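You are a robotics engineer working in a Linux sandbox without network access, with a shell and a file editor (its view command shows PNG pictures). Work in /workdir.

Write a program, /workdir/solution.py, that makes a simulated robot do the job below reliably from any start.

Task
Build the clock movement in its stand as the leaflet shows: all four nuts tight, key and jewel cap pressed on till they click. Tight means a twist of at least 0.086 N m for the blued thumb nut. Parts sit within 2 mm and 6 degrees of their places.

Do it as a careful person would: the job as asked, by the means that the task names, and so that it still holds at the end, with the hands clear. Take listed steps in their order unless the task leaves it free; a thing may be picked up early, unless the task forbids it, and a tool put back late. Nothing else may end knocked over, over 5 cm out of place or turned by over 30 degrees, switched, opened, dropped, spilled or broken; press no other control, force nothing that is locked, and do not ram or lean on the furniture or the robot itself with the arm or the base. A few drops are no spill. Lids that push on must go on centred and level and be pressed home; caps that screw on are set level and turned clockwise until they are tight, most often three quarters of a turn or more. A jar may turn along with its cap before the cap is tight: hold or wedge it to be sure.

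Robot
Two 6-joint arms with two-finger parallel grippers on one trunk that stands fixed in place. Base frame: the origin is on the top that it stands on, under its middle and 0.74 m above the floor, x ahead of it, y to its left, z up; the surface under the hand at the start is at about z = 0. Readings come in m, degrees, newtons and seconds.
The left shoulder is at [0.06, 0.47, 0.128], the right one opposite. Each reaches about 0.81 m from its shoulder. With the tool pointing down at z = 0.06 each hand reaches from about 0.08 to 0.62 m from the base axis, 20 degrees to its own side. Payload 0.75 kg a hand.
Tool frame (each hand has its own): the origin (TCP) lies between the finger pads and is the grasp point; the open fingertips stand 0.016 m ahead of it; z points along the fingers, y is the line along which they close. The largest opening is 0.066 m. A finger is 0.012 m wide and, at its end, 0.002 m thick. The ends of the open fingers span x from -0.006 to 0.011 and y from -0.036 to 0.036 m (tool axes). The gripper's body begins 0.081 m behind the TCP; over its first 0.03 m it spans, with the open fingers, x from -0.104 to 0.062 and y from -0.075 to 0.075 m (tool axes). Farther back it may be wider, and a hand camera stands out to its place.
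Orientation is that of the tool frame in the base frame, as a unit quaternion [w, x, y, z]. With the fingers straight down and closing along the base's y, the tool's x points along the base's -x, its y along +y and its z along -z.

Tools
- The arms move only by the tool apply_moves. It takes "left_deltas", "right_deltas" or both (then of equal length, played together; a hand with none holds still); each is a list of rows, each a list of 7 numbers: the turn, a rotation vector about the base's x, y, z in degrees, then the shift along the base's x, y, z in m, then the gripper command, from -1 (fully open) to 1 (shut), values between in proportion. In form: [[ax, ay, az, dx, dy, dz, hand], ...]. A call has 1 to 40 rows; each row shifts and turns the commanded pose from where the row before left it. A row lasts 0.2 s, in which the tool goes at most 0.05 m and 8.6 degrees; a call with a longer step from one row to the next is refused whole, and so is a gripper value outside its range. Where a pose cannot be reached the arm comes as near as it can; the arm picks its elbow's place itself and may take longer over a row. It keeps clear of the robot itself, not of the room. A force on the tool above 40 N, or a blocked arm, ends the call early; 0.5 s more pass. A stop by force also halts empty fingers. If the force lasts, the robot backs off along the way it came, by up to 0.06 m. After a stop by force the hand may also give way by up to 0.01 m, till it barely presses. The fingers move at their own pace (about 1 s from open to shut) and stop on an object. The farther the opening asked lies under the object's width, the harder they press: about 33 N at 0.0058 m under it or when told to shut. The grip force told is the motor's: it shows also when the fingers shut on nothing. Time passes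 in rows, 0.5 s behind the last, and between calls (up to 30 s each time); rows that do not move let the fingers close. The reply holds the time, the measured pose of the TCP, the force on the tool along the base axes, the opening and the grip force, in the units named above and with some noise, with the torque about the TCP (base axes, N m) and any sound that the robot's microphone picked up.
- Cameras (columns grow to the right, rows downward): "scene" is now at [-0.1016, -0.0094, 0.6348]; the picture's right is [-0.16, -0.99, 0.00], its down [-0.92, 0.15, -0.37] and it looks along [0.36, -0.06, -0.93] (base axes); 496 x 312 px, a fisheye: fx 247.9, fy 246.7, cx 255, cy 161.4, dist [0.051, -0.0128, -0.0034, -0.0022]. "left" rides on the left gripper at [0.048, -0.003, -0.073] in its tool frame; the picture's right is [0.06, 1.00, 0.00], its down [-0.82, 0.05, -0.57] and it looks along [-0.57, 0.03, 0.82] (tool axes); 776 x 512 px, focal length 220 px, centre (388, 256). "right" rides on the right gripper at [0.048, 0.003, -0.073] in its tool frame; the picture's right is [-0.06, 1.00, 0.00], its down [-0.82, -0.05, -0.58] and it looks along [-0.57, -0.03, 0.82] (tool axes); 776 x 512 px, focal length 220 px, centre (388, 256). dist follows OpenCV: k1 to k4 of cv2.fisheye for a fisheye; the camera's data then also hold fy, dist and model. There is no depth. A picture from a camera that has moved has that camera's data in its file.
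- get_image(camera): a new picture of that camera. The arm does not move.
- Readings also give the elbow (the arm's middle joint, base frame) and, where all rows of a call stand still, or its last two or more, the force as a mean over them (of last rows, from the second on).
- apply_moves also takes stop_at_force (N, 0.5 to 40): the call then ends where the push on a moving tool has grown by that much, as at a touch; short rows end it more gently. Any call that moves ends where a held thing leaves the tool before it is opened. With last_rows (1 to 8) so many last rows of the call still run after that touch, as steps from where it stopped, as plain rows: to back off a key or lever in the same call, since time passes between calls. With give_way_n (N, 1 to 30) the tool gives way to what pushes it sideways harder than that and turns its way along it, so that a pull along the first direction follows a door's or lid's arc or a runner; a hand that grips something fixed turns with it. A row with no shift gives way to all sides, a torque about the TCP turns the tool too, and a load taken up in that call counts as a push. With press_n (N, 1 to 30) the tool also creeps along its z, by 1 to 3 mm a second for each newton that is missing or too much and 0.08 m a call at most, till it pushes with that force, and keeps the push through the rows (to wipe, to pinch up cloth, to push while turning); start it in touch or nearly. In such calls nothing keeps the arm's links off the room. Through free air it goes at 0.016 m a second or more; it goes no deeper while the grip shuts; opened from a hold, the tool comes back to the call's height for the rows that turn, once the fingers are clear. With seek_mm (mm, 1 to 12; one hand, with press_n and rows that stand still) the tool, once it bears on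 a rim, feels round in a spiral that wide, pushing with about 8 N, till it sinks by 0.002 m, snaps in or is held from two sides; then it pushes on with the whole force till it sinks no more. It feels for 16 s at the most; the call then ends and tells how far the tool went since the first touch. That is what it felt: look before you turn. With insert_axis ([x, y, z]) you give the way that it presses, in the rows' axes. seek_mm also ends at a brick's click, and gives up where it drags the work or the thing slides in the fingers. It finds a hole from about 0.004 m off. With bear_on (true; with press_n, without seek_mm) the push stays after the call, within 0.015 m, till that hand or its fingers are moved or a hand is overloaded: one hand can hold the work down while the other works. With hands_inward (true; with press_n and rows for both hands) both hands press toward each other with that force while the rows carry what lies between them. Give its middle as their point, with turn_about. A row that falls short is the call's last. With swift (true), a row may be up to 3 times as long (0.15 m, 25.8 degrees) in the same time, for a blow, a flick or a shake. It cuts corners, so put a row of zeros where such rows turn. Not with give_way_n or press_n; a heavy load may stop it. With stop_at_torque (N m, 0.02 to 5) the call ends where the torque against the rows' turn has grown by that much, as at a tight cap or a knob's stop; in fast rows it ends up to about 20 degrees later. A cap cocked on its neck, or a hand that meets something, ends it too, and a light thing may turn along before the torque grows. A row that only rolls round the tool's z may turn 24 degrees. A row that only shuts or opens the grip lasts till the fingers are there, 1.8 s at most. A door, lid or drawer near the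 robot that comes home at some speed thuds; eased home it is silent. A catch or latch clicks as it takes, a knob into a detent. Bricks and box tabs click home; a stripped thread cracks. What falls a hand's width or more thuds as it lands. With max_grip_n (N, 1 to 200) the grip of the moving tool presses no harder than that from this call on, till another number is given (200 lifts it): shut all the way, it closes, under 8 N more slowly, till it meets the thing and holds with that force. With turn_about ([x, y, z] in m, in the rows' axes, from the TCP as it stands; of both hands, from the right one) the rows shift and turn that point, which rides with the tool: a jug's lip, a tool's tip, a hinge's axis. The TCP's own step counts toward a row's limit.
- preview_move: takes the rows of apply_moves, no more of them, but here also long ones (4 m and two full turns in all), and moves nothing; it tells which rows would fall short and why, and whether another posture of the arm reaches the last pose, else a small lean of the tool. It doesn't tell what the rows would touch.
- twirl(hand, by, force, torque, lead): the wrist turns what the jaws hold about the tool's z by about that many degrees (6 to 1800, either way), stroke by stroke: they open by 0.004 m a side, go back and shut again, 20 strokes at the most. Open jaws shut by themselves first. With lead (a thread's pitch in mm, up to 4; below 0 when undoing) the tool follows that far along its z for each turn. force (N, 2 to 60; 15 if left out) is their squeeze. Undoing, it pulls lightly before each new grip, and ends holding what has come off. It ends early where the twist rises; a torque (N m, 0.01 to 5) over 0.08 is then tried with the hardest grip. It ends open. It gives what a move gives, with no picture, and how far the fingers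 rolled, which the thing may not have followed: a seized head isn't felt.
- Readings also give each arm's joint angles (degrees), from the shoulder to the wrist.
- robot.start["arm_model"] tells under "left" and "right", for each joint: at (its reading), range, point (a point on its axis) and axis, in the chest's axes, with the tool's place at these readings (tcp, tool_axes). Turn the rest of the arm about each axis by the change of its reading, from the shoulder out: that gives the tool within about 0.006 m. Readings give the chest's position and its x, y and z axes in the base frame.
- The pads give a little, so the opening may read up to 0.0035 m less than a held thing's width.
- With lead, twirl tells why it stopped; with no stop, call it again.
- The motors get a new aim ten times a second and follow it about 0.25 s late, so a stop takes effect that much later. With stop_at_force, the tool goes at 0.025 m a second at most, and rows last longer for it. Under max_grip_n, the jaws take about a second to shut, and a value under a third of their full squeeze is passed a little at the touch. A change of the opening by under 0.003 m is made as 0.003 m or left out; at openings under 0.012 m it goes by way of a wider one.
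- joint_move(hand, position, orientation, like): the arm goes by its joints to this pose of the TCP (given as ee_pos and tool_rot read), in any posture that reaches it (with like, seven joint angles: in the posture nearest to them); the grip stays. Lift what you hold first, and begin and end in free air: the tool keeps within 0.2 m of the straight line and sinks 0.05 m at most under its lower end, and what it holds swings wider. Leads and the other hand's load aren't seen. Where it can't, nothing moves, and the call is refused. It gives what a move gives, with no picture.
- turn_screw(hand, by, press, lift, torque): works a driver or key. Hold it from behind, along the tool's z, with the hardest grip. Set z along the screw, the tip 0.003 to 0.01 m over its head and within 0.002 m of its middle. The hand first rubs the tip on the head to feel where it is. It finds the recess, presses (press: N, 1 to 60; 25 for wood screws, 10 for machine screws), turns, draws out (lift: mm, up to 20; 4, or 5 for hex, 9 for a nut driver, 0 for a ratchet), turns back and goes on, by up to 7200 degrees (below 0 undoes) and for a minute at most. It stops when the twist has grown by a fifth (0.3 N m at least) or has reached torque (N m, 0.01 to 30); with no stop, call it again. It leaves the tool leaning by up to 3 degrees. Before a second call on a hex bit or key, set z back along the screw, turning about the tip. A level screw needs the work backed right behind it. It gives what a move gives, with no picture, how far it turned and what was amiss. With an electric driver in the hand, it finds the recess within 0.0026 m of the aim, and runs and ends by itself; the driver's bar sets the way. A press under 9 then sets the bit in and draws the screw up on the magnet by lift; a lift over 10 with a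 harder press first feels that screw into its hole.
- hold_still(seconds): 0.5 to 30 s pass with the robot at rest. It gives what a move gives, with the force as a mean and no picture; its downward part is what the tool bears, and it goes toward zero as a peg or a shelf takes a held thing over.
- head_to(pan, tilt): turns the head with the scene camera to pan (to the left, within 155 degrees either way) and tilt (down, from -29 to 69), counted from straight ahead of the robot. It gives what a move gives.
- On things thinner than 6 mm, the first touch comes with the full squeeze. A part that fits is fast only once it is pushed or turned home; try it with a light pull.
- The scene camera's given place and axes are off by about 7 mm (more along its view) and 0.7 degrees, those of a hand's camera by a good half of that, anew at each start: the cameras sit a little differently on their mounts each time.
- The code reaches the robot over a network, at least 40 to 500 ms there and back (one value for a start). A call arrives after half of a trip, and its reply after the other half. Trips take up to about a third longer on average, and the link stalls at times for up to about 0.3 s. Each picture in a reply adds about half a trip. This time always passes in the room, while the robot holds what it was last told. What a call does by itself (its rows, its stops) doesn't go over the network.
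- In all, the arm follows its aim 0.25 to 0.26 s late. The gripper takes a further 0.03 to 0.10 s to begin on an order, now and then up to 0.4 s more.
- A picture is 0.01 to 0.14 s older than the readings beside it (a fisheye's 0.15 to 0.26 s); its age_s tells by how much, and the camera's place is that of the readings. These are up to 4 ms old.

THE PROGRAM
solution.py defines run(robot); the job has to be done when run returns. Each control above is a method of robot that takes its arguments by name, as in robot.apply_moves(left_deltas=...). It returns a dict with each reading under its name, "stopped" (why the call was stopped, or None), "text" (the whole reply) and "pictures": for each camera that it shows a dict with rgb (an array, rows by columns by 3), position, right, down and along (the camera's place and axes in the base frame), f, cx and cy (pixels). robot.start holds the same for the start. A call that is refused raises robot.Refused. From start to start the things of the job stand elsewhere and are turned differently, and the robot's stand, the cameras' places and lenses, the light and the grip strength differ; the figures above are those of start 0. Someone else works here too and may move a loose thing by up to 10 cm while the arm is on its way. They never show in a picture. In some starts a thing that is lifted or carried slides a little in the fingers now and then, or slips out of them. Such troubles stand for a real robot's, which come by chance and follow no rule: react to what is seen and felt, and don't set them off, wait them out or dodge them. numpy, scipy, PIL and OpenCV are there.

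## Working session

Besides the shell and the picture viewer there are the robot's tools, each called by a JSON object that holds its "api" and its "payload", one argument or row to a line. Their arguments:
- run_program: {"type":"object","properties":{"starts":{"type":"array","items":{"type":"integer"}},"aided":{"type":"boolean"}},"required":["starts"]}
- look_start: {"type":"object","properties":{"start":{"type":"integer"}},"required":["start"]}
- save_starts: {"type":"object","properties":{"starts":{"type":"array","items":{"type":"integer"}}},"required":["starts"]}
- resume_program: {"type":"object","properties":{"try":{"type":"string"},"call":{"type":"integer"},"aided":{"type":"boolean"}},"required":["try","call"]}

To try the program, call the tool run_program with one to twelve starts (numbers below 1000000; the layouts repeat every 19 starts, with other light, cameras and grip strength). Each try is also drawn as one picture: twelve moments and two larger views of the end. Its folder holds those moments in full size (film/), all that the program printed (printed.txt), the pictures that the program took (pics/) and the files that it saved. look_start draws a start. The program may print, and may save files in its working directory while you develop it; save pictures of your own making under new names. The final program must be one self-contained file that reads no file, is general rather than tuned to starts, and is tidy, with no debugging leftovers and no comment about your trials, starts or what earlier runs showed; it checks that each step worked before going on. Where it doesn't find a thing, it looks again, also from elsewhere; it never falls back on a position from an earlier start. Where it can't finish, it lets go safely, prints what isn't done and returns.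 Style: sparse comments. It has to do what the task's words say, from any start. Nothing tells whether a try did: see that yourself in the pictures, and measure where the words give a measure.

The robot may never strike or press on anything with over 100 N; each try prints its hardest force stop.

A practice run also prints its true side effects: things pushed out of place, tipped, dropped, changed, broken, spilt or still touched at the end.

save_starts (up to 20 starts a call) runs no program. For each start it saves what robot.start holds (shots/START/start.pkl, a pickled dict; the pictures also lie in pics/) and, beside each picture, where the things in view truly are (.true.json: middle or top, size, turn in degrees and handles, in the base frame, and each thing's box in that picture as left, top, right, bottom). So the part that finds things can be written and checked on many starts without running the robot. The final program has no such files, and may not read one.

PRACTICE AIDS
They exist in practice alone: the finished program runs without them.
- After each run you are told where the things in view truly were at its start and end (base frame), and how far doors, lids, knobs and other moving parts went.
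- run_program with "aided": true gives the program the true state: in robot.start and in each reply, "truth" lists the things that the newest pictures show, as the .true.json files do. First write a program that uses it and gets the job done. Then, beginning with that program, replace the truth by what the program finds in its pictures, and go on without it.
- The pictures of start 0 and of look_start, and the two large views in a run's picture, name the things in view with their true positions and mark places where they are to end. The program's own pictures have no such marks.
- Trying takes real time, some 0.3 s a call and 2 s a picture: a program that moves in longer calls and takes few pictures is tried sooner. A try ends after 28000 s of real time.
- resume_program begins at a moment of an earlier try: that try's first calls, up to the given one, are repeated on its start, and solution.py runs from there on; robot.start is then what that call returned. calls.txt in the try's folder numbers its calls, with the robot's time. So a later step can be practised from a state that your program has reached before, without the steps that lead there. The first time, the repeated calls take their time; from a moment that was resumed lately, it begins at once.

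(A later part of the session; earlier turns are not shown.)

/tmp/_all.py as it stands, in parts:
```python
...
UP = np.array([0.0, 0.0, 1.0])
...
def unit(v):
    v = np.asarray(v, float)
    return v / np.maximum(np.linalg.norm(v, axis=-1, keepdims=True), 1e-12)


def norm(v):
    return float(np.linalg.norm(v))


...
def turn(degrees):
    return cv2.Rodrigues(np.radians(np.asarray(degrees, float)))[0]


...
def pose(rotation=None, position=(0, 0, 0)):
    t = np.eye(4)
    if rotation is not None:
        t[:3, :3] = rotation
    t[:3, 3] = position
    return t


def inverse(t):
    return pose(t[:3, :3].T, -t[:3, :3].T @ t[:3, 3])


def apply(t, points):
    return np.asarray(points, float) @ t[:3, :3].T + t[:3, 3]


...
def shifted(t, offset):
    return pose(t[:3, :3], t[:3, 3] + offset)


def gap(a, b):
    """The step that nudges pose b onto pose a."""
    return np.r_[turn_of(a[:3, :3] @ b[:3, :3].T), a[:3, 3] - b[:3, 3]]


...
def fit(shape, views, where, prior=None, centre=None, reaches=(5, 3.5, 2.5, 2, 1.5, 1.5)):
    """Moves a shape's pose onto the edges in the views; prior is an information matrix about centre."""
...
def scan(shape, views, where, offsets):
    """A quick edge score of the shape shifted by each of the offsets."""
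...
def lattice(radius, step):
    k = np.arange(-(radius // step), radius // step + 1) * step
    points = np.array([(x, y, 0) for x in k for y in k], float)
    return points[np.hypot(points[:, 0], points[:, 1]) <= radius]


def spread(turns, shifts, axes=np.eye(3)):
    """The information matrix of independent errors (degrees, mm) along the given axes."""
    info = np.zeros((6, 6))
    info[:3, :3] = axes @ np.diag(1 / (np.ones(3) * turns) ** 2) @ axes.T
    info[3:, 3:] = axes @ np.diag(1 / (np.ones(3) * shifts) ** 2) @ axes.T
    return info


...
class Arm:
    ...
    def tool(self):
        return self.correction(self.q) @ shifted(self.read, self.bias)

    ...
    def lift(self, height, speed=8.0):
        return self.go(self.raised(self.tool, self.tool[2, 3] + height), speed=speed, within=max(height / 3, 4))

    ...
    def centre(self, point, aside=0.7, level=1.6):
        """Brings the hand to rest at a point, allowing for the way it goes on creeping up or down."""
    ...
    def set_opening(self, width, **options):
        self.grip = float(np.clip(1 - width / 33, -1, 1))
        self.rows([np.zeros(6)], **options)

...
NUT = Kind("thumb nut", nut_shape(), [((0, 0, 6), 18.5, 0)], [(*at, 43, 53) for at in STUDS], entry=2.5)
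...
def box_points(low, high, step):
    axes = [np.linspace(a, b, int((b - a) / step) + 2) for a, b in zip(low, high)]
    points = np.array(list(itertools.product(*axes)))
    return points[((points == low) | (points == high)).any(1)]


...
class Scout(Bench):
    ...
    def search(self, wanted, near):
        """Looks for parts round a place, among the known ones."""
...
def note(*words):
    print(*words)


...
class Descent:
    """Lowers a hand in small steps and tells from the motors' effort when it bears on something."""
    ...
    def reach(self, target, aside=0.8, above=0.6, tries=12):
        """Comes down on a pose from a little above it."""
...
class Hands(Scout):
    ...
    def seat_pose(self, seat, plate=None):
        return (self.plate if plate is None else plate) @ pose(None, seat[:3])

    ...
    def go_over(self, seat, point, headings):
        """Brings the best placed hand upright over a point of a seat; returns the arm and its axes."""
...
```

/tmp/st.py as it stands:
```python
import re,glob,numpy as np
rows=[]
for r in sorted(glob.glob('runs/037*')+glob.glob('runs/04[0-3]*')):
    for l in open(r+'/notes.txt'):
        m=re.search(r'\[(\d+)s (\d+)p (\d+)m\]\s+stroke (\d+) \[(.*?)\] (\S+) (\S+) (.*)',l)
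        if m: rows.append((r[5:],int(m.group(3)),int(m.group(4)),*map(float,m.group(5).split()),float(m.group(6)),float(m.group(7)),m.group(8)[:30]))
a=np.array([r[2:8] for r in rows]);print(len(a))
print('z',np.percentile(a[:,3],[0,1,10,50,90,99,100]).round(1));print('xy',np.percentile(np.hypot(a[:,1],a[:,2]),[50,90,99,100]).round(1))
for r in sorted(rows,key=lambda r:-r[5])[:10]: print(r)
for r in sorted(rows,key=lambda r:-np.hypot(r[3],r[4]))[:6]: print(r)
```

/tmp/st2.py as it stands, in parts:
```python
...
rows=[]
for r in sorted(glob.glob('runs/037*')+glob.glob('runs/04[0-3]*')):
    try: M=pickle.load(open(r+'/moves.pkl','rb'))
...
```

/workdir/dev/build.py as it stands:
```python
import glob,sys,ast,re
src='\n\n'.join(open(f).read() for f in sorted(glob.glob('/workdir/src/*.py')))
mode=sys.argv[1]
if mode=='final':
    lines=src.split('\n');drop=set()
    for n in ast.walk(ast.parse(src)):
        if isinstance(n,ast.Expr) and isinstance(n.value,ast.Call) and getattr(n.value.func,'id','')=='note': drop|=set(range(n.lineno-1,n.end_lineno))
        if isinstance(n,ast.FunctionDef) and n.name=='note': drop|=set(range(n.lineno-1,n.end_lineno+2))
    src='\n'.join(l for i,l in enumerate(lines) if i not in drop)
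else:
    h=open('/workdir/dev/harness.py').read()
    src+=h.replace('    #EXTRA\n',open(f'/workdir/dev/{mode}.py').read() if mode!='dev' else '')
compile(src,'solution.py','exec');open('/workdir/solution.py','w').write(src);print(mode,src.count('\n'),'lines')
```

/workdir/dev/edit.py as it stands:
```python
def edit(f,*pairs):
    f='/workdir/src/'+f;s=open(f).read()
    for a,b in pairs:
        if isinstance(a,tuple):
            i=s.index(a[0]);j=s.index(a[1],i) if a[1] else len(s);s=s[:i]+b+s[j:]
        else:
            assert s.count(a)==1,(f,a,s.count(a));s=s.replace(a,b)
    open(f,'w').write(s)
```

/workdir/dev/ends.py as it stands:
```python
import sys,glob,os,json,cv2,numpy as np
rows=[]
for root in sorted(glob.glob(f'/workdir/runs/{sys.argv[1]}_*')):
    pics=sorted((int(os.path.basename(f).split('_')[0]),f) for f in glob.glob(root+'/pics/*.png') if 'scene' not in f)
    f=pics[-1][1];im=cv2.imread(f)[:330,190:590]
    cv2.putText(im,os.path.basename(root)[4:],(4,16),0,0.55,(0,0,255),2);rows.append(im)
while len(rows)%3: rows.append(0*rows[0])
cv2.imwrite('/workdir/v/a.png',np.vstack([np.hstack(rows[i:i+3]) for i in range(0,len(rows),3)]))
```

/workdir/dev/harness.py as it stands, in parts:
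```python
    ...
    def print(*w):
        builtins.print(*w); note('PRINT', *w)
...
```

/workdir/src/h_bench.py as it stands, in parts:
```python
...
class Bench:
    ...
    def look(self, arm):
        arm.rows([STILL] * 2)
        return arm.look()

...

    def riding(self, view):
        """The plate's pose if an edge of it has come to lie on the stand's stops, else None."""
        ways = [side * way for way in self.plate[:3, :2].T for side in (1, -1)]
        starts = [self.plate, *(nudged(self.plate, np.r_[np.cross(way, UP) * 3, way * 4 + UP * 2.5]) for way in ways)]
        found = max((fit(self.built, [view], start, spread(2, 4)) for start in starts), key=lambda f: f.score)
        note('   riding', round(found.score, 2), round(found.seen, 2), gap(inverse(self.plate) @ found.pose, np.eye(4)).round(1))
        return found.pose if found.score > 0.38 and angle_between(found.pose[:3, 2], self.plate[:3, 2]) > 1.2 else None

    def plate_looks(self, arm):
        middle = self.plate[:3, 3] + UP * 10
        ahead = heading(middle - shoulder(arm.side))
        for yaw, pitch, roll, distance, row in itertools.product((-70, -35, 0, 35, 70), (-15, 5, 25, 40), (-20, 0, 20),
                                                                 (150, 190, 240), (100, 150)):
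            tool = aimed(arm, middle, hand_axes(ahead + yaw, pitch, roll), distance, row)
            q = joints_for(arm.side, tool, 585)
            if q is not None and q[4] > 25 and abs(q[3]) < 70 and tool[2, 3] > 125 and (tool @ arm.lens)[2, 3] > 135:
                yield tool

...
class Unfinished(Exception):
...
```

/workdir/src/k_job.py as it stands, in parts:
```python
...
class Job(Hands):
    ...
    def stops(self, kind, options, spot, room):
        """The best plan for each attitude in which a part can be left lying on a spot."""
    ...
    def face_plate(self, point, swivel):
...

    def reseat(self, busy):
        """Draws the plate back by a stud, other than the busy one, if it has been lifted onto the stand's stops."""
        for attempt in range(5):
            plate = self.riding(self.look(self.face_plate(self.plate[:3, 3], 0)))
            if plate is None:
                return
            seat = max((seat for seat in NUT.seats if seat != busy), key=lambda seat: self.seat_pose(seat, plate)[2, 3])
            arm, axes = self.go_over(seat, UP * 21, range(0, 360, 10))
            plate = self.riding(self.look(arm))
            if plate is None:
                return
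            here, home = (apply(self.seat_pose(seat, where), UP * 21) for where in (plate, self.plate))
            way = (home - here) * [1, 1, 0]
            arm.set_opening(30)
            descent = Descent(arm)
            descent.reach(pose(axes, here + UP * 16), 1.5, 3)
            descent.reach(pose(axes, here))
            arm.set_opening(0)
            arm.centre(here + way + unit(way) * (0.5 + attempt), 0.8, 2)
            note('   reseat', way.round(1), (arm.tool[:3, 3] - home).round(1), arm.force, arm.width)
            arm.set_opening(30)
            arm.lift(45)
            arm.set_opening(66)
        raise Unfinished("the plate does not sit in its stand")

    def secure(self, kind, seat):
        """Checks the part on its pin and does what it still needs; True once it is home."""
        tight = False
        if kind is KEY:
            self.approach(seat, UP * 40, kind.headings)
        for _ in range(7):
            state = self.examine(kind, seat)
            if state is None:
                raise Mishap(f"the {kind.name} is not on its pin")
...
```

View /workdir/v/a.png

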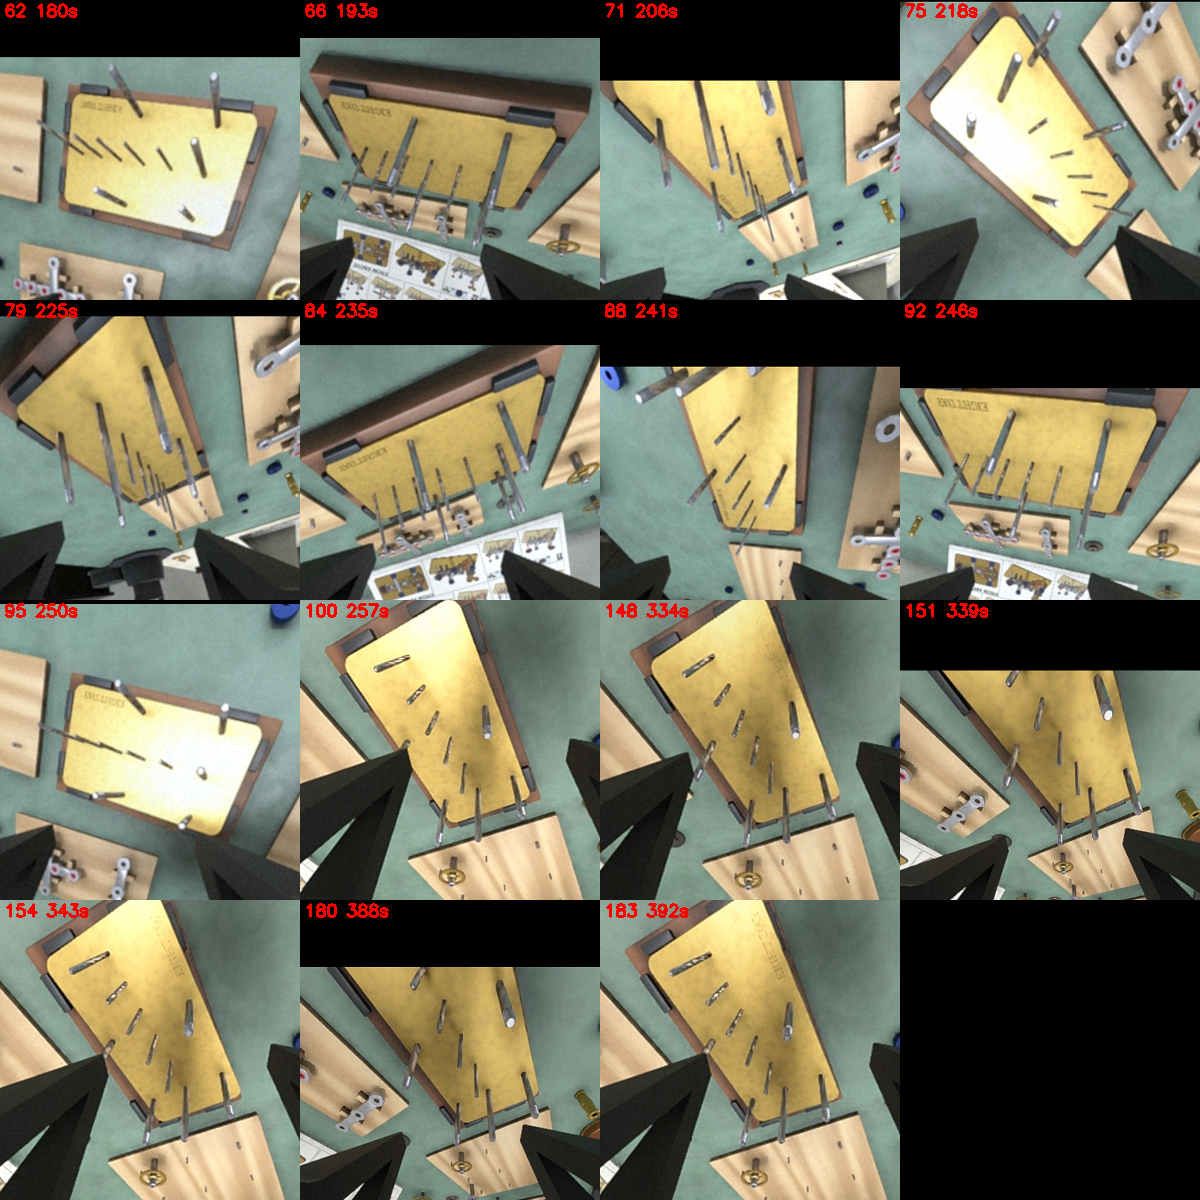

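```bash
cd /workdir/dev; python - <<'E'
from edit import edit
edit('h_bench.py',
(("    def riding(self, view):","    def plate_looks(self, arm):"),"""    def riding(self, view):
        \"\"\"The plate's pose if it has come to lie on the stand's stops, else None.\"\"\"
        found = fit(self.built, [view], self.plate, spread(2, 4))
        if found.score < 0.55:
            offsets, rough = lattice(12, 1.5), []
            for roll, pitch, yaw in itertools.product((-4, 0, 4), (-2.2, 0, 2.2), (-4, 0, 4)):
                where = self.plate @ pose(turn(np.array([roll, pitch, yaw])), UP * (3 if bool(roll) != bool(pitch) else 5.5))
                scores = scan(self.built, [view], where, offsets)
                rough.append((scores.max(), shifted(where, offsets[scores.argmax()])))
            rough.sort(key=lambda pair: -pair[0])
            found = max([found, *(fit(self.built, [view], where, spread(2, 4)) for _, where in rough[:6])], key=lambda f: f.score)
        rise = apply(inverse(self.plate) @ found.pose, box_points((-78, -42, 0), (78, 42, 0), 40))[:, 2].max()
        note('   riding', round(found.score, 2), round(found.seen, 2), round(rise, 1), gap(inverse(self.plate) @ found.pose, np.eye(4)).round(1))
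        return found.pose if found.score > 0.38 and rise > 3.5 else None

"""))
edit('k_job.py',
(("    def reseat(self, busy):","    def secure(self, kind, seat):"),"""    def reseat(self, busy):
        \"\"\"Draws the plate back by a stud, other than the busy one, if it has been lifted onto the stand's stops.\"\"\"
        def way_home(seat):
            return (apply(self.plate, (*seat[:2], 0)) - apply(plate, (*seat[:2], 0))) * [1, 1, 0]

        for attempt in range(7):
            plate = self.riding(self.look(self.face_plate(self.plate[:3, 3], 0)))
            if plate is None:
                return
            seats = [seat for seat in NUT.seats if seat != busy]
            seat = max(seats, key=lambda seat: norm(way_home(seat)) + 0.3 * self.seat_pose(seat, plate)[2, 3])
            arm, axes = self.go_over(seat, UP * 21, range(0, 360, 10))
            plate = self.riding(self.look(arm))
            if plate is None:
                return
            here, way = apply(self.seat_pose(seat, plate), UP * 21), way_home(seat)
            arm.set_opening(30)
            descent = Descent(arm)
            descent.reach(pose(axes, here + UP * 16), 1.5, 3)
            descent.reach(pose(axes, here))
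            arm.set_opening(0)
            arm.centre(here + way + unit(way) * 0.5 * (attempt + 1), 0.8, 2)
            note('   reseat', seat[:2], way.round(1), (arm.tool[:3, 3] - here).round(1), arm.force, arm.width)
            arm.set_opening(30)
            arm.lift(45)
            arm.set_opening(66)
        raise Unfinished("the plate does not sit in its stand")

"""))
E
grep -n "def riding\|def plate_looks" ../src/h_bench.py; grep -n "def reseat\|def secure" ../src/k_job.py; cd ..; python dev/build.py lab3
```

```text
114:    def riding(self, view):
129:    def plate_looks(self, arm):
218:    def reseat(self, busy):
246:    def secure(self, kind, seat):
lab3 2715 lines
```

{"api": "run_program", "payload": {
  "starts": [204,202]
}}

```text
start 204: the program ran to its end; ended at 1233 s after 676 calls; force stops 0; side effects: none; picture: runs/046_start204/film.png
truly, at the start (base frame, m): spring barrel middle [0.17, 0.205, 0.01], turned 66.0 degrees; large clock wheel middle [0.519, 0.239, 0.019], turned -125.0 degrees; medium clock wheel middle [0.375, 0.364, 0.019], turned 73.0 degrees; small clock wheel middle [0.363, 0.143, 0.027], turned 47.0 degrees; escape wheel middle [0.395, 0.25, 0.027], turned 129.0 degrees; pallet anchor middle [0.261, 0.344, 0.005], turned -62.0 degrees; brass pillar middle [0.196, 0.126, 0.019], turned 86.0 degrees; brass pillar middle [0.231, -0.328, 0.019], turned -130.0 degrees; brass pillar middle [0.294, -0.408, 0.019], turned -85.0 degrees; brass pillar middle [0.445, -0.243, 0.019], turned -71.0 degrees; straight bridge middle [0.421, 0.006, 0.02], turned -86.0 degrees; cross bridge middle [0.427, -0.09, 0.021], turned -86.0 degrees; ratchet wheel middle [0.43, 0.076, 0.004], turned 109.0 degrees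; balance wheel middle [0.475, 0.302, 0.005], turned 75.0 degrees; blued thumb nut middle [0.376, -0.254, 0.006], turned -82.0 degrees; blued thumb nut middle [0.194, -0.26, 0.006], turned -80.0 degrees
truly, at the end (base frame, m): spring barrel middle [0.17, 0.205, 0.01], turned 66.0 degrees; large clock wheel middle [0.519, 0.239, 0.019], turned -125.0 degrees; medium clock wheel middle [0.375, 0.364, 0.019], turned 73.0 degrees; small clock wheel middle [0.363, 0.143, 0.027], turned 47.0 degrees; escape wheel middle [0.395, 0.25, 0.027], turned 129.0 degrees; pallet anchor middle [0.261, 0.344, 0.005], turned -62.0 degrees; brass pillar middle [0.231, -0.328, 0.019], turned -130.0 degrees; brass pillar middle [0.294, -0.408, 0.019], turned -85.0 degrees; brass pillar middle [0.445, -0.243, 0.019], turned -71.0 degrees; straight bridge middle [0.421, 0.006, 0.02], turned -86.0 degrees; cross bridge middle [0.427, -0.09, 0.021], turned -86.0 degrees; ratchet wheel middle [0.43, 0.076, 0.004], turned 109.0 degrees; balance wheel middle [0.475, 0.302, 0.005], turned 75.0 degrees; blued thumb nut middle [0.376, -0.254, 0.006], turned -82.0 degrees; blued thumb nut middle [0.194, -0.26, 0.006], turned -80.0 degrees; blued thumb nut middle [0.175, 0.059, 0.006], turned -170.0 degrees
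The movement is built.
real 502 s 69 pics

start 202: the program ran to its end; ended at 879 s after 626 calls; force stops 0; side effects: none; picture: runs/046_start202/film.png
truly, at the start (base frame, m): spring barrel middle [0.099, 0.15, 0.01], turned -170.0 degrees; large clock wheel middle [0.438, 0.202, 0.019], turned 107.0 degrees; medium clock wheel middle [0.329, 0.234, 0.027], turned 66.0 degrees; small clock wheel middle [0.478, 0.298, 0.019], turned 81.0 degrees; escape wheel middle [0.355, 0.058, 0.019], turned -20.0 degrees; pallet anchor middle [0.294, 0.173, 0.027], turned -31.0 degrees; brass pillar middle [0.406, -0.34, 0.019], turned 61.0 degrees; brass pillar middle [0.337, -0.276, 0.019], turned 132.0 degrees; straight bridge middle [0.394, -0.003, 0.02], turned -89.0 degrees; cross bridge middle [0.397, -0.099, 0.021], turned -89.0 degrees; ratchet wheel middle [0.143, -0.035, 0.004], turned 169.0 degrees; balance wheel middle [0.059, 0.306, 0.005], turned 176.0 degrees; blued thumb nut middle [0.223, -0.345, 0.014], turned 54.0 degrees; blued thumb nut middle [0.32, -0.135, 0.006], turned -105.0 degrees; blued thumb nut middle [0.183, -0.339, 0.014], turned -175.0 degrees; winding key middle [0.12, 0.057, 0.005], turned 163.0 degrees
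truly, at the end (base frame, m): spring barrel middle [0.099, 0.15, 0.01], turned -170.0 degrees; large clock wheel middle [0.438, 0.202, 0.019], turned 107.0 degrees; medium clock wheel middle [0.329, 0.234, 0.027], turned 66.0 degrees; small clock wheel middle [0.478, 0.298, 0.019], turned 81.0 degrees; escape wheel middle [0.355, 0.058, 0.019], turned -20.0 degrees; pallet anchor middle [0.294, 0.173, 0.027], turned -31.0 degrees; brass pillar middle [0.406, -0.34, 0.019], turned 61.0 degrees; brass pillar middle [0.154, -0.171, 0.019], turned 44.0 degrees; brass pillar middle [0.337, -0.276, 0.019], turned 132.0 degrees; brass pillar middle [0.051, -0.094, 0.019], turned 146.0 degrees; straight bridge middle [0.394, -0.003, 0.02], turned -89.0 degrees; cross bridge middle [0.397, -0.099, 0.021], turned -89.0 degrees; ratchet wheel middle [0.143, -0.035, 0.004], turned 169.0 degrees; balance wheel middle [0.059, 0.306, 0.005], turned 176.0 degrees; blued thumb nut middle [0.223, -0.345, 0.014], turned 54.0 degrees; blued thumb nut middle [0.183, -0.339, 0.014], turned -175.0 degrees
The movement is built.
real 401 s 67 pics
```

```bash
cd /workdir; for s in 204 202; do grep "LAB way\|riding\|reseat\|PRINT" runs/046_start$s/notes.txt | cut -c1-120 | sed 's/^\[[^]]*\] *//' | awk '/LAB way/{n=0} /riding/{n++; if(prev ~ /reseat/ || n==1) print; prev=$0; next} {print; prev=$0}'; echo; done; python dev/ends.py 046
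```

```text
LAB way (1, 0, 0)
riding 0.66 0.68 6.1 [-0.1 -0.   4.6  2.2 -3.3  6.1]
reseat (-50.2, -33.1) [ 7.5  5.6 -0. ] [7.5 8.2 1. ] [-3.9  4.1 -8.9] 4.1000000000000005
riding 0.59 0.58 9.9 [-3.2 -0.3 -3.9 -1.2 -6.6  7. ]
reseat (13.5, -33.1) [ 7.3 -3.7 -0. ] [ 9.1 -4.7 -1.2] [ 2.1 13.  -0.6] 4.1000000000000005
riding 0.62 0.57 8.3 [-4.4 -0.8  1.3  1.3 -1.5  4. ]
reseat (-50.2, -33.1) [ 2.7  1.8 -0. ] [3.2 2.5 0. ] [-4.6  0.2 -6.2] 4.3
riding 0.61 0.58 8.4 [-4.6  0.7 -2.6 -0.6 -2.7  4.3]
reseat (13.5, -33.1) [ 3.  -2.2 -0. ] [ 2.2 -1.9 -1.1] [-4.7  6.9 -2.3] 4.1000000000000005
riding 0.68 0.56 0.1 [-0.1 -0.1  0.   0.1 -0.2 -0.1]
LAB way (-1, 0, 0)
riding 0.57 0.71 9.1 [-4.8  0.7 -3.1 -1.3 -6.7  4.8]
reseat (13.5, -33.1) [ 6.8 -3.6 -0. ] [ 9.  -3.8  0. ] [3.2 1.9 2.7] 4.3
riding 0.62 0.57 6.2 [-0.1 -0.1  5.2  2.6  1.8  6.1]
reseat (13.5, -33.1) [-3.5  5.  -0. ] [-5.1  6.4 -0.6] [-3.6 -9.2 -5.9] 4.1000000000000005
riding 0.61 0.56 6.5 [-4.5 -0.1  0.  -0.  -5.5  3.2]
reseat (13.5, -33.1) [ 5.2 -0.2 -0. ] [4.6 0.9 0.1] [-9.2 -9.2 -0.3] 4.1000000000000005
riding 0.7 0.57 0.1 [-0.1 -0.1 -0.1 -0.2 -0.1 -0.1]
LAB way (0, 1, 0)
riding 0.71 0.6 12.3 [ 4.5  2.2 -0.8 -1.   5.1  6. ]
reseat (-50.2, 33.1) [-5.4 -0.1 -0. ] [-6.4  0.5  1. ] [-4.1  9.1 -4.5] 4.3
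riding 0.56 0.56 6.1 [4.2 0.  0.4 0.8 2.3 3. ]
reseat (13.5, 33.1) [-2.3  0.3 -0. ] [-0.5  0.1 -0.9] [ 5.4  4.6 -2.5] 4.1000000000000005
riding 0.57 0.57 8.3 [ 4.2  0.8  1.7 -0.3  1.4  4.2]
reseat (13.5, 33.1) [-1.2 -1.3 -0. ] [-3.6  0.6  2.1] [ 1.7  2.4 -2. ] 4.1000000000000005
riding 0.59 0.57 7.7 [-1.   2.3  1.7 -4.1 -1.8  3.9]
reseat (-50.2, 33.1) [ 3.7 -5.1 -0. ] [ 4.3 -6.8 -0.1] [-9.6 14.  -1.8] 4.1000000000000005
riding 0.65 0.58 0.2 [-0.2 -0.   0.2  0.5 -0.1  0.1]
LAB way (0, -1, 0)
riding 0.55 0.71 11.7 [-4.1  2.1  2.  -2.8 -4.2  5.9]
reseat (-50.2, -33.1) [ 5.9 -1.6 -0. ] [ 5.7 -1.6 -0.8] [-7.5 13.  -4.1] 4.1000000000000005
riding 0.69 0.58 0.2 [-0.1 -0.  -0.1  0.1  0.2  0.1]
LAB way (0.8, 0.8, 0)
riding 0.66 0.6 9.1 [ 4.8 -0.8 -2.6  0.8  7.1  4.6]
reseat (-50.2, 33.1) [-8.8  2.7 -0. ] [-9.   4.2 -0.5] [ 11.6 -13.5  -4. ] 4.1000000000000005
riding 0.7 0.58 0.1 [ 0.1 -0.1  0.2  0.1 -0.2 -0.1]
PRINT The movement is built.

LAB way (1, 0, 0)
riding 0.63 0.71 7.2 [-1.1  2.1  1.3 -0.2 -1.3  3.5]
reseat (-50.2, -33.1) [ 2.2  0.7 -0. ] [ 1.9  1.7 -0.5] [-5.1 -9.4 -1.4] 4.0
riding 0.62 0.57 5.7 [ 0.   2.1 -0.1 -1.2  0.4  2.9]
reseat (-50.2, -33.1) [-0.2 -1.1 -0. ] [-1.  -1.7 -1. ] [ 4.3 15.9 -4.3] 4.0
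riding 0.65 0.58 0.2 [-0.1 -0.1  0.1  0.5  0.2  0. ]
LAB way (-1, 0, 0)
riding 0.67 0.63 7.4 [-0.9  2.3  0.5 -5.3 -0.4  3.6]
reseat (-50.2, 33.1) [ 0.9 -5.3 -0. ] [ 1.8 -7.3  0.3] [ -6.2 -12.   -3. ] 4.0
riding 0.65 0.55 7.1 [ 1.   2.1 -2.  -0.7  1.6  3.4]
reseat (-50.2, -33.1) [-3.3 -1.9 -0. ] [-3.7 -2.2 -0.9] [ 6.5 18.  -5.4] 4.0
riding 0.65 0.58 0.1 [-0.1 -0.  -0.2  0.4  0.  -0.1]
LAB way (0, 1, 0)
riding 0.64 0.6 6.9 [ 4.8 -0.1  0.1 -0.7  9.   3.3]
reseat (-50.2, 33.1) [-8.8 -0.4 -0. ] [-8.5 -0.4 -0.8] [14.4 21.   4.6] 4.3
riding 0.59 0.56 6.3 [ 4.  -0.2  0.5 -0.2 -0.1  3.1]
reseat (-50.2, 33.1) [ 0.7 -0.6 -0. ] [ 1.  -0.6 -0.1] [3.1 6.4 5.7] 4.0
riding 0.6 0.55 6.4 [ 4.1 -0.1  0.2  0.1  0.5  3.3]
reseat (13.5, 33.1) [-0.3 -0.5 -0. ] [-0.5 -2.6  0.9] [ 9.  12.4 -1.4] 4.0
riding 0.66 0.58 0.2 [-0.  -0.  -0.1  0.  -0.1  0.2]
LAB way (0, -1, 0)
riding 0.66 0.64 7.8 [-0.5  2.6  2.4 -4.7 -2.1  4. ]
reseat (-50.2, 33.1) [ 4.4 -5.9 -0. ] [ 5.9 -6.9 -0.7] [ -7.5 -14.5  -3.8] 4.0
riding 0.63 0.55 7.3 [ 0.9  2.1 -1.8 -0.7  1.9  3.7]
reseat (-50.2, -33.1) [-3.1 -1.5 -0. ] [-5.8 -2.1  1.5] [-2.3 -6.5 -4.1] 4.3
riding 0.63 0.58 7.5 [-0.9  2.2  1.4 -3.5 -1.4  3.8]
reseat (-50.2, 33.1) [ 2.5 -4.5 -0. ] [ 3.9 -7.4  1.9] [ -8.6 -16.4  -6.7] 4.5
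riding 0.64 0.56 7.2 [ 1.   2.1 -1.8 -0.6  1.8  3.7]
reseat (-50.2, 33.1) [-3.   0.5 -0. ] [-4.5  0.6 -0.9] [ 9.6 12.9  4. ] 4.3
riding 0.67 0.56 -0.0 [ 0.1 -0.  -0.1  0.5 -0.  -0.1]
LAB way (0.8, 0.8, 0)
riding 0.67 0.58 7.0 [ 4.8 -0.1 -0.   0.4  6.4  3.5]
reseat (-50.2, 33.1) [-6.2  0.4 -0. ] [-5.9 -0.4 -0.9] [10.3 14.1 -4.9] 4.3
riding 0.64 0.58 0.3 [ 0.  -0.1  0.2 -0.4  0.5  0.1]
PRINT The movement is built.
```

```bash
cd /workdir/dev; python - <<'E'
from edit import edit
edit('k_job.py',("""return (apply(self.plate, (*seat[:2], 0)) - apply(plate, (*seat[:2], 0))) * [1, 1, 0]""",
"""return (apply(self.plate, (*seat[:2], 0)) - apply(plate, (*seat[:2], -8))) * [1, 1, 0]"""))
E
cd ..; python dev/build.py dev; cp -r src /tmp/src_1230
```

```text
dev 2699 lines
```

{"api": "run_program", "payload": {
  "starts": [204,133,149,161,164,155],
  "aided": true
}}

```text
start 204: the program ran to its end; ended at 6090 s after 3240 calls; force stops 2, the hardest at 40 N; side effects: none; picture: runs/047_start204/film.png
truly, at the start (base frame, m): spring barrel middle [0.17, 0.205, 0.01], turned 66.0 degrees; large clock wheel middle [0.519, 0.239, 0.019], turned -125.0 degrees; medium clock wheel middle [0.375, 0.364, 0.019], turned 73.0 degrees; small clock wheel middle [0.363, 0.143, 0.027], turned 47.0 degrees; escape wheel middle [0.395, 0.25, 0.027], turned 129.0 degrees; pallet anchor middle [0.261, 0.344, 0.005], turned -62.0 degrees; brass pillar middle [0.196, 0.126, 0.019], turned 86.0 degrees; brass pillar middle [0.231, -0.328, 0.019], turned -130.0 degrees; brass pillar middle [0.294, -0.408, 0.019], turned -85.0 degrees; brass pillar middle [0.445, -0.243, 0.019], turned -71.0 degrees; straight bridge middle [0.421, 0.006, 0.02], turned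 -86.0 degrees; cross bridge middle [0.427, -0.09, 0.021], turned -86.0 degrees; ratchet wheel middle [0.43, 0.076, 0.004], turned 109.0 degrees; balance wheel middle [0.475, 0.302, 0.005], turned 75.0 degrees; blued thumb nut middle [0.376, -0.254, 0.006], turned -82.0 degrees; blued thumb nut middle [0.194, -0.26, 0.006], turned -80.0 degrees
truly, at the end (base frame, m): spring barrel middle [0.29, 0.05, 0.034], turned 126.0 degrees; large clock wheel middle [0.29, 0.022, 0.043], turned -178.0 degrees; medium clock wheel middle [0.29, -0.003, 0.043], turned 27.0 degrees; small clock wheel middle [0.29, -0.025, 0.043], turned 32.0 degrees; escape wheel middle [0.29, -0.044, 0.043], turned 72.0 degrees; pallet anchor middle [0.29, -0.058, 0.043], turned -89.0 degrees; brass pillar middle [0.323, -0.014, 0.043], turned -111.0 degrees; brass pillar middle [0.257, -0.013, 0.043], turned -42.0 degrees; straight bridge middle [0.29, 0.05, 0.064], turned -90.0 degrees; cross bridge middle [0.29, -0.021, 0.064], turned -90.0 degrees; ratchet wheel middle [0.29, 0.05, 0.071], turned 126.0 degrees; balance wheel middle [0.29, -0.063, 0.071], turned -1.0 degrees; blued thumb nut middle [0.257, -0.014, 0.072], turned -84.0 degrees; blued thumb nut middle [0.257, 0.05, 0.072], turned -167.0 degrees; blued thumb nut middle [0.323, 0.05, 0.072], turned -177.0 degrees; winding key middle [0.29, 0.05, 0.091], turned 90.0 degrees
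Trying again: the winding key is not in the fingers.
Trying again: the winding key is not in the fingers.
Trying again: the winding key is not in the fingers.
Trying again: the winding key is not in the fingers.
The movement is built.
real 3719 s 599 pics

start 133: the program ran to its end; ended at 3591 s after 2689 calls; force stops 0; side effects: none; picture: runs/047_start133/film.png
truly, at the start (base frame, m): spring barrel middle [0.487, 0.16, 0.01], turned 86.0 degrees; large clock wheel middle [0.081, 0.137, 0.019], turned 92.0 degrees; medium clock wheel middle [0.212, 0.08, 0.019], turned -45.0 degrees; small clock wheel middle [0.243, 0.143, 0.027], turned -128.0 degrees; escape wheel middle [0.115, 0.019, 0.019], turned -104.0 degrees; pallet anchor middle [0.247, 0.266, 0.027], turned -11.0 degrees; brass pillar middle [0.362, -0.071, 0.019], turned 58.0 degrees; brass pillar middle [0.385, -0.147, 0.019], turned -130.0 degrees; brass pillar middle [0.215, -0.227, 0.019], turned -177.0 degrees; straight bridge middle [0.454, 0.028, 0.02], turned -92.0 degrees; cross bridge middle [0.451, -0.069, 0.021], turned -92.0 degrees; ratchet wheel middle [0.361, 0.172, 0.012], turned 174.0 degrees; balance wheel middle [0.473, 0.326, 0.005], turned 71.0 degrees; blued thumb nut middle [0.286, -0.208, 0.014], turned 103.0 degrees; blued thumb nut middle [0.287, -0.268, 0.014], turned 71.0 degrees; blued thumb nut middle [0.323, -0.23, 0.014], turned 120.0 degrees
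truly, at the end (base frame, m): spring barrel middle [0.29, 0.05, 0.034], turned 101.0 degrees; large clock wheel middle [0.29, 0.022, 0.043], turned 108.0 degrees; medium clock wheel middle [0.29, -0.002, 0.043], turned -38.0 degrees; small clock wheel middle [0.29, -0.024, 0.043], turned -128.0 degrees; escape wheel middle [0.29, -0.043, 0.043], turned 169.0 degrees; pallet anchor middle [0.29, -0.058, 0.043], turned -89.0 degrees; brass pillar middle [0.323, -0.014, 0.043], turned 52.0 degrees; brass pillar middle [0.257, -0.013, 0.043], turned -178.0 degrees; straight bridge middle [0.29, 0.05, 0.064], turned -90.0 degrees; cross bridge middle [0.29, -0.02, 0.064], turned -90.0 degrees; ratchet wheel middle [0.29, 0.05, 0.071], turned 161.0 degrees; balance wheel middle [0.29, -0.063, 0.071], turned -6.0 degrees; blued thumb nut middle [0.323, -0.014, 0.072], turned -176.0 degrees; blued thumb nut middle [0.257, 0.05, 0.072], turned 47.0 degrees; blued thumb nut middle [0.257, -0.013, 0.072], turned 61.0 degrees; blued thumb nut middle [0.323, 0.05, 0.072], turned 123.0 degrees
Trying again: the winding key is not in the fingers.
The movement is built, but a pillar may not be home.
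real 2506 s 392 pics

start 149: the program ran to its end; ended at 4803 s after 2671 calls; force stops 0; side effects: none; picture: runs/047_start149/film.png
truly, at the start (base frame, m): spring barrel middle [0.48, 0.173, 0.01], turned -80.0 degrees; large clock wheel middle [0.345, 0.052, 0.027], turned 155.0 degrees; medium clock wheel middle [0.153, 0.266, 0.019], turned -140.0 degrees; small clock wheel middle [0.104, 0.002, 0.019], turned 142.0 degrees; escape wheel middle [0.166, -0.17, 0.019], turned 19.0 degrees; pallet anchor middle [0.473, 0.085, 0.019], turned 53.0 degrees; brass pillar middle [0.375, -0.241, 0.019], turned 157.0 degrees; brass pillar middle [0.337, -0.384, 0.027], turned -47.0 degrees; brass pillar middle [0.48, -0.308, 0.019], turned -94.0 degrees; straight bridge middle [0.423, -0.059, 0.02], turned -98.0 degrees; cross bridge middle [0.409, -0.155, 0.021], turned -98.0 degrees; ratchet wheel middle [0.174, -0.082, 0.004], turned -52.0 degrees; balance wheel middle [0.483, 0.031, 0.005], turned 110.0 degrees; blued thumb nut middle [0.375, -0.28, 0.006], turned 58.0 degrees; blued thumb nut middle [0.37, -0.451, 0.006], turned -80.0 degrees; blued thumb nut middle [0.464, -0.277, 0.006], turned 176.0 degrees
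truly, at the end (base frame, m): spring barrel middle [0.29, -0.05, 0.034], turned -49.0 degrees; large clock wheel middle [0.29, -0.079, 0.043], turned 173.0 degrees; medium clock wheel middle [0.29, -0.103, 0.043], turned 86.0 degrees; small clock wheel middle [0.29, -0.124, 0.043], turned 68.0 degrees; pallet anchor middle [0.29, -0.158, 0.043], turned -89.0 degrees; brass pillar middle [0.257, -0.05, 0.043], turned 157.0 degrees; brass pillar middle [0.323, -0.114, 0.043], turned 168.0 degrees; brass pillar middle [0.257, -0.114, 0.043], turned -51.0 degrees; straight bridge middle [0.29, -0.05, 0.064], turned -90.0 degrees; cross bridge middle [0.29, -0.12, 0.064], turned -90.0 degrees; ratchet wheel middle [0.29, -0.05, 0.071], turned -4.0 degrees; balance wheel middle [0.29, -0.163, 0.071], turned 167.0 degrees; blued thumb nut middle [0.257, -0.05, 0.072], turned 60.0 degrees; blued thumb nut middle [0.257, -0.114, 0.072], turned -69.0 degrees; blued thumb nut middle [0.323, -0.05, 0.072], turned 168.0 degrees; blued thumb nut middle [0.323, -0.114, 0.072], turned 101.0 degrees
Trying again: the medium wheel is not where it was.
Trying again: the ratchet wheel is not in the fingers.
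Trying again: the ratchet wheel is not in the fingers.
Trying again: the ratchet wheel lies the other way up.
The movement is built.
real 3114 s 316 pics

start 161: the program ran to its end; ended at 2578 s after 1883 calls; force stops 0; side effects: none; picture: runs/047_start161/film.png
truly, at the start (base frame, m): spring barrel middle [0.105, -0.025, 0.01], turned 119.0 degrees; large clock wheel middle [0.413, 0.103, 0.019], turned -91.0 degrees; medium clock wheel middle [0.069, 0.066, 0.019], turned 76.0 degrees; small clock wheel middle [0.279, 0.267, 0.019], turned -2.0 degrees; escape wheel middle [0.21, 0.262, 0.019], turned 122.0 degrees; brass pillar middle [0.233, -0.275, 0.027], turned 69.0 degrees; brass pillar middle [0.367, -0.287, 0.019], turned 39.0 degrees; brass pillar middle [0.454, -0.129, 0.019], turned -146.0 degrees; brass pillar middle [0.311, -0.416, 0.019], turned 93.0 degrees; straight bridge middle [0.366, -0.062, 0.02], turned -91.0 degrees; cross bridge middle [0.364, -0.159, 0.021], turned -91.0 degrees; ratchet wheel middle [0.305, 0.084, 0.012], turned -144.0 degrees; balance wheel middle [0.195, 0.089, 0.013], turned 19.0 degrees; blued thumb nut middle [0.364, -0.328, 0.006], turned -84.0 degrees; blued thumb nut middle [0.29, -0.26, 0.006], turned 22.0 degrees; winding key middle [0.439, 0.013, 0.005], turned -125.0 degrees
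truly, at the end (base frame, m): spring barrel middle [0.24, -0.05, 0.034], turned 135.0 degrees; large clock wheel middle [0.24, -0.078, 0.043], turned -135.0 degrees; medium clock wheel middle [0.24, -0.103, 0.043], turned 2.0 degrees; small clock wheel middle [0.24, -0.125, 0.043], turned 113.0 degrees; escape wheel middle [0.24, -0.144, 0.043], turned -87.0 degrees; pallet anchor middle [0.24, -0.158, 0.043], turned -89.0 degrees; brass pillar middle [0.207, -0.114, 0.043], turned 99.0 degrees; brass pillar middle [0.206, -0.051, 0.043], turned 64.0 degrees; brass pillar middle [0.272, -0.114, 0.043], turned -140.0 degrees; straight bridge middle [0.24, -0.051, 0.064], turned -90.0 degrees; cross bridge middle [0.239, -0.121, 0.064], turned -90.0 degrees; ratchet wheel middle [0.24, -0.05, 0.071], turned -145.0 degrees; balance wheel middle [0.24, -0.163, 0.071], turned 8.0 degrees; blued thumb nut middle [0.273, -0.114, 0.072], turned -63.0 degrees; blued thumb nut middle [0.207, -0.05, 0.072], turned 11.0 degrees; blued thumb nut middle [0.207, -0.114, 0.072], turned -49.0 degrees
Trying again: the small wheel is not where it was.
The movement is built.
real 1900 s 223 pics

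start 164: the program ran to its end; ended at 3110 s after 2000 calls; force stops 0; side effects: none; picture: runs/047_start164/film.png
truly, at the start (base frame, m): spring barrel middle [0.099, 0.15, 0.01], turned -170.0 degrees; large clock wheel middle [0.438, 0.202, 0.019], turned 107.0 degrees; medium clock wheel middle [0.329, 0.234, 0.027], turned 66.0 degrees; small clock wheel middle [0.478, 0.298, 0.019], turned 81.0 degrees; escape wheel middle [0.355, 0.058, 0.019], turned -20.0 degrees; pallet anchor middle [0.294, 0.173, 0.027], turned -31.0 degrees; brass pillar middle [0.406, -0.34, 0.019], turned 61.0 degrees; brass pillar middle [0.337, -0.276, 0.019], turned 132.0 degrees; straight bridge middle [0.394, -0.003, 0.02], turned -89.0 degrees; cross bridge middle [0.397, -0.099, 0.021], turned -89.0 degrees; ratchet wheel middle [0.143, -0.035, 0.004], turned 169.0 degrees; balance wheel middle [0.059, 0.306, 0.005], turned 176.0 degrees; blued thumb nut middle [0.223, -0.345, 0.014], turned 54.0 degrees; blued thumb nut middle [0.32, -0.135, 0.006], turned -105.0 degrees; blued thumb nut middle [0.183, -0.339, 0.014], turned -175.0 degrees; winding key middle [0.12, 0.057, 0.005], turned 163.0 degrees
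truly, at the end (base frame, m): spring barrel middle [0.24, 0.0, 0.034], turned -66.0 degrees; large clock wheel middle [0.24, -0.028, 0.043], turned 68.0 degrees; medium clock wheel middle [0.24, -0.052, 0.043], turned 37.0 degrees; small clock wheel middle [0.24, -0.074, 0.043], turned 17.0 degrees; escape wheel middle [0.24, -0.093, 0.043], turned 10.0 degrees; pallet anchor middle [0.24, -0.108, 0.043], turned -87.0 degrees; brass pillar middle [0.207, -0.064, 0.043], turned 121.0 degrees; brass pillar middle [0.273, -0.064, 0.043], turned 39.0 degrees; straight bridge middle [0.24, 0.0, 0.064], turned -90.0 degrees; cross bridge middle [0.24, -0.071, 0.064], turned -90.0 degrees; ratchet wheel middle [0.24, 0.0, 0.071], turned -171.0 degrees; balance wheel middle [0.24, -0.113, 0.071], turned -24.0 degrees; blued thumb nut middle [0.207, 0.0, 0.072], turned 41.0 degrees; blued thumb nut middle [0.273, 0.0, 0.072], turned -105.0 degrees; blued thumb nut middle [0.207, -0.063, 0.072], turned 176.0 degrees; blued thumb nut middle [0.273, -0.064, 0.072], turned 4.0 degrees
The movement is built.
real 2095 s 211 pics

start 155: the program ran to its end; ended at 3396 s after 2338 calls; force stops 0; side effects: none; picture: runs/047_start155/film.png
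truly, at the start (base frame, m): spring barrel middle [0.136, 0.191, 0.01], turned -84.0 degrees; large clock wheel middle [0.055, 0.248, 0.019], turned -84.0 degrees; medium clock wheel middle [0.174, 0.061, 0.019], turned 3.0 degrees; small clock wheel middle [0.275, 0.121, 0.019], turned 65.0 degrees; escape wheel middle [0.373, 0.366, 0.019], turned -39.0 degrees; pallet anchor middle [0.454, 0.327, 0.019], turned -43.0 degrees; brass pillar middle [0.447, -0.16, 0.019], turned -51.0 degrees; brass pillar middle [0.341, -0.328, 0.027], turned 50.0 degrees; brass pillar middle [0.359, -0.084, 0.019], turned 150.0 degrees; straight bridge middle [0.43, 0.04, 0.02], turned -90.0 degrees; cross bridge middle [0.43, -0.057, 0.021], turned -90.0 degrees; ratchet wheel middle [0.395, 0.189, 0.012], turned 37.0 degrees; balance wheel middle [0.258, 0.278, 0.014], turned 120.0 degrees; blued thumb nut middle [0.202, -0.177, 0.006], turned 159.0 degrees; blued thumb nut middle [0.378, -0.164, 0.009], turned -76.0 degrees; blued thumb nut middle [0.193, -0.114, 0.006], turned 23.0 degrees
truly, at the end (base frame, m): spring barrel middle [0.29, 0.05, 0.034], turned -114.0 degrees; large clock wheel middle [0.29, 0.022, 0.043], turned 23.0 degrees; medium clock wheel middle [0.29, -0.003, 0.043], turned -8.0 degrees; small clock wheel middle [0.29, -0.024, 0.043], turned 56.0 degrees; escape wheel middle [0.29, -0.044, 0.043], turned -151.0 degrees; pallet anchor middle [0.29, -0.058, 0.043], turned -92.0 degrees; brass pillar middle [0.323, 0.05, 0.043], turned -84.0 degrees; brass pillar middle [0.257, -0.014, 0.043], turned 82.0 degrees; brass pillar middle [0.323, -0.013, 0.043], turned 173.0 degrees; straight bridge middle [0.29, 0.05, 0.064], turned -90.0 degrees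; cross bridge middle [0.29, -0.02, 0.064], turned -91.0 degrees; ratchet wheel middle [0.29, 0.05, 0.071], turned 102.0 degrees; balance wheel middle [0.29, -0.062, 0.071], turned 17.0 degrees; blued thumb nut middle [0.257, -0.013, 0.072], turned 135.0 degrees; blued thumb nut middle [0.323, -0.013, 0.072], turned -97.0 degrees; blued thumb nut middle [0.257, 0.05, 0.072], turned 28.0 degrees
Trying again: the large wheel is not where it was.
Trying again: the balance wheel was caught on a peg.
The movement is built.
real 2443 s 262 pics
```

```bash
cd /workdir; sed -i "s#glob.glob('runs/037\*')+glob.glob('runs/04\[0-3\]\*')#glob.glob('runs/047*')#" /tmp/st.py /tmp/st2.py; python /tmp/st.py | head -8; python /tmp/st2.py | head -4; grep -h riding runs/047*/notes.txt | awk '{print $7}' | sort -n | tail -3 | tr '\n' ' '; echo; grep -h STOPPED runs/047_start204/notes.txt | cut -c1-200; python dev/story.py 047_start204 'key' 12 | cut -c1-1500
```

```text
201
z [-3.1 -2.8 -1.9 -0.8  0.6  3.   6. ]
xy [ 0.5  1.4  3.8 12.3]
('047_start155', 1592, 70, -0.3, -0.4, 6.0, 0.0, -0.01, 'stopped in row 4 (right hand):')
('047_start155', 1473, 0, -0.0, 0.2, 4.5, 0.0, 0.0, 'stopped in row 4 (right hand):')
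('047_start155', 1546, 70, -3.7, -0.7, 3.0, 17.8, -0.03, 'None')
('047_start155', 1271, 280, 0.2, 0.4, 1.4, 17.8, 0.01, 'None')
('047_start133', 1216, 280, 0.4, -0.3, 1.3, 17.6, 0.01, 'None')
201
Fdown [1.8 2.1 3.2 4.1 4.5] Fup [-4.7 -4.2 -3.1 -2.5 -1.5]
z at grip [-2.4 -2.2 -1.4 -0.3  1.3  1.8  2.1] calls [ 0.  0.  4.  8. 13.] 2.462686567164179
minF [-8.7 -3.4 -1.1 -0.4] maxF [ 3.6  6.9 10.2 10.3]
0.6 0.6 0.9 
[2601s 294p 1898m]    STOPPED left stopped in row 3 (left hand): the held thing left the tool; the commanded pose is now the  [151. 362.  36.] [ 2.3 -3.2  0.2]
[3036s 410p 2158m]    STOPPED left stopped in row 2 (left hand): the force on the tool passed its limit at 40 N (the readings [158. 365.  25.] [ 0.7 -0.9  3.8]
[3277s 476p 2319m]    STOPPED left stopped in row 6 (left hand): the force on the tool passed its limit at 40 N (the readings [163. 351.  26.] [ 2.  -6.1  2. ]
292p key [154 359 6] t91 l 270/55 c8.9 D s.76 s.76 z-1.8/8.5 SLIP !is not in fingers. id0<|> id0<|> id0<|> id0<[155 359 6] t90 .46|> id0<|> id0<[155 359 6] t90 .36|> id0<[154 359 5] t90 .44|[154 359 6] t90 .34>
398p key [154 359 6] t90 l 270/55 c13.1 D s.77 s.75 z-0.8/10.4 !is not in fingers. id0<[160 362 6] t90 .37|[160 362 6] t90 .31>
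408p key [160 362 6] t90 l 270/55 c19.7 D s.79 s.76 z-1.3/10.7 STOP !is not in fingers. id0<[161 363 6] t90 .4|[161 364 6] t90 .35>
419p key [161 364 6] t90 l 270/55 c17.9 D s.76 s.77 z-0.3/12.7 !is not in fingers. id0<|> id0<|> id0<|> id1<|> DRAG STOP id0<|> id0<|> id0<|> id0<[158 356 6] t90 .47|> id0<|> id0<[158 356 6] t90 .36|> id0<[157 356 5] t90 .45|[158 356 6] t90 .35>
579p key [158 356 6] t90 l 270/70 c14.7 >[164 16 5] 90 s.69 s.65 z1.5/-1.6 id1<|>
589p key [156 3 5] t91 r 90/-62 c7.9 D s.64 s.61 z0.5/-1.8 ##The movement is built.
```

```bash
cd /workdir; python dev/story.py 047_start133 'pillar' 8 | cut -c1-400; grep -n "adjust" runs/047_start133/notes.txt | cut -c1-150; for r in runs/047*; do echo -n "$(basename $r) twists: "; grep -B1 "riding" $r/notes.txt | grep twists | python -c "
import sys,re
print([round(max((a+b)/2 for a,b in zip(v,v[1:])),2) for v in [list(map(float,re.search(r'twists \[(.*?)\]',l).group(1).split())) for l in sys.stdin]])"; done
```

```text
107p pillar [381 -147 21] t0 r 45/10 c0.8 D s.68 s.67 z0.3/0.5
113p pillar [162 -142 19] t0 r 75/10 c1.5 D s.55 s.55 z1.4/-2.2
123p pillar [212 -229 20] t1 r 60/10 c0.3 D s.64 s.57 z-0.4/-1.1
129p pillar [358 -71 20] t0 r 60/10 c0.3 D s.71 s.69 z-0.5/0.4 z-0.1/-0.5 z1.7/-4.9 z-0.3/-0.5 z0.7/-0.3 z0.9/-1.5 z-0.3/-0.2 z1.7/-0.4
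271:[822s 137p 654m]    adjust 2.2 0.0 10 [-0.1 -0.1 -0.4  0.  -0.4 -0.3]
274:[840s 140p 688m]    adjust 2.1 0.0 10 [-0.1 -0.2 -0.2  0.2  0.3  2. ]
277:[855s 143p 712m]    adjust 2.1 0.0 10 [ 0.  -0.  -0.2 -0.1 -0.5 -0.2]
280:[872s 146p 738m]    adjust 2.3 0.0 10 [-0.1 -0.2 -0.3 -0.  -0.4 -0.2]
283:[889s 149p 765m]    adjust 2.2 0.0 10 [-0.3 -0.1 -0.4  0.3 -0.7 -0.3]
286:[906s 152p 790m]    adjust 2.0 0.0 10 [-0.  -0.1 -0.4  0.1 -0.7 -0.4]
289:[924s 155p 816m]    adjust 2.2 0.0 10 [-0.1 -0.2 -0.3  0.1 -0.5 -0.1]
047_start133 twists: [0.2, 0.2, 0.19, 0.19]
047_start149 twists: [0.17, 0.18, 0.21, 0.18]
047_start155 twists: [0.21, 0.2, 0.17, 0.19]
047_start161 twists: [0.21, 0.22, 0.2, 0.18]
047_start164 twists: [0.2, 0.2, 0.2, 0.19]
047_start204 twists: [0.2, 0.19, 0.23, 0.2]
```

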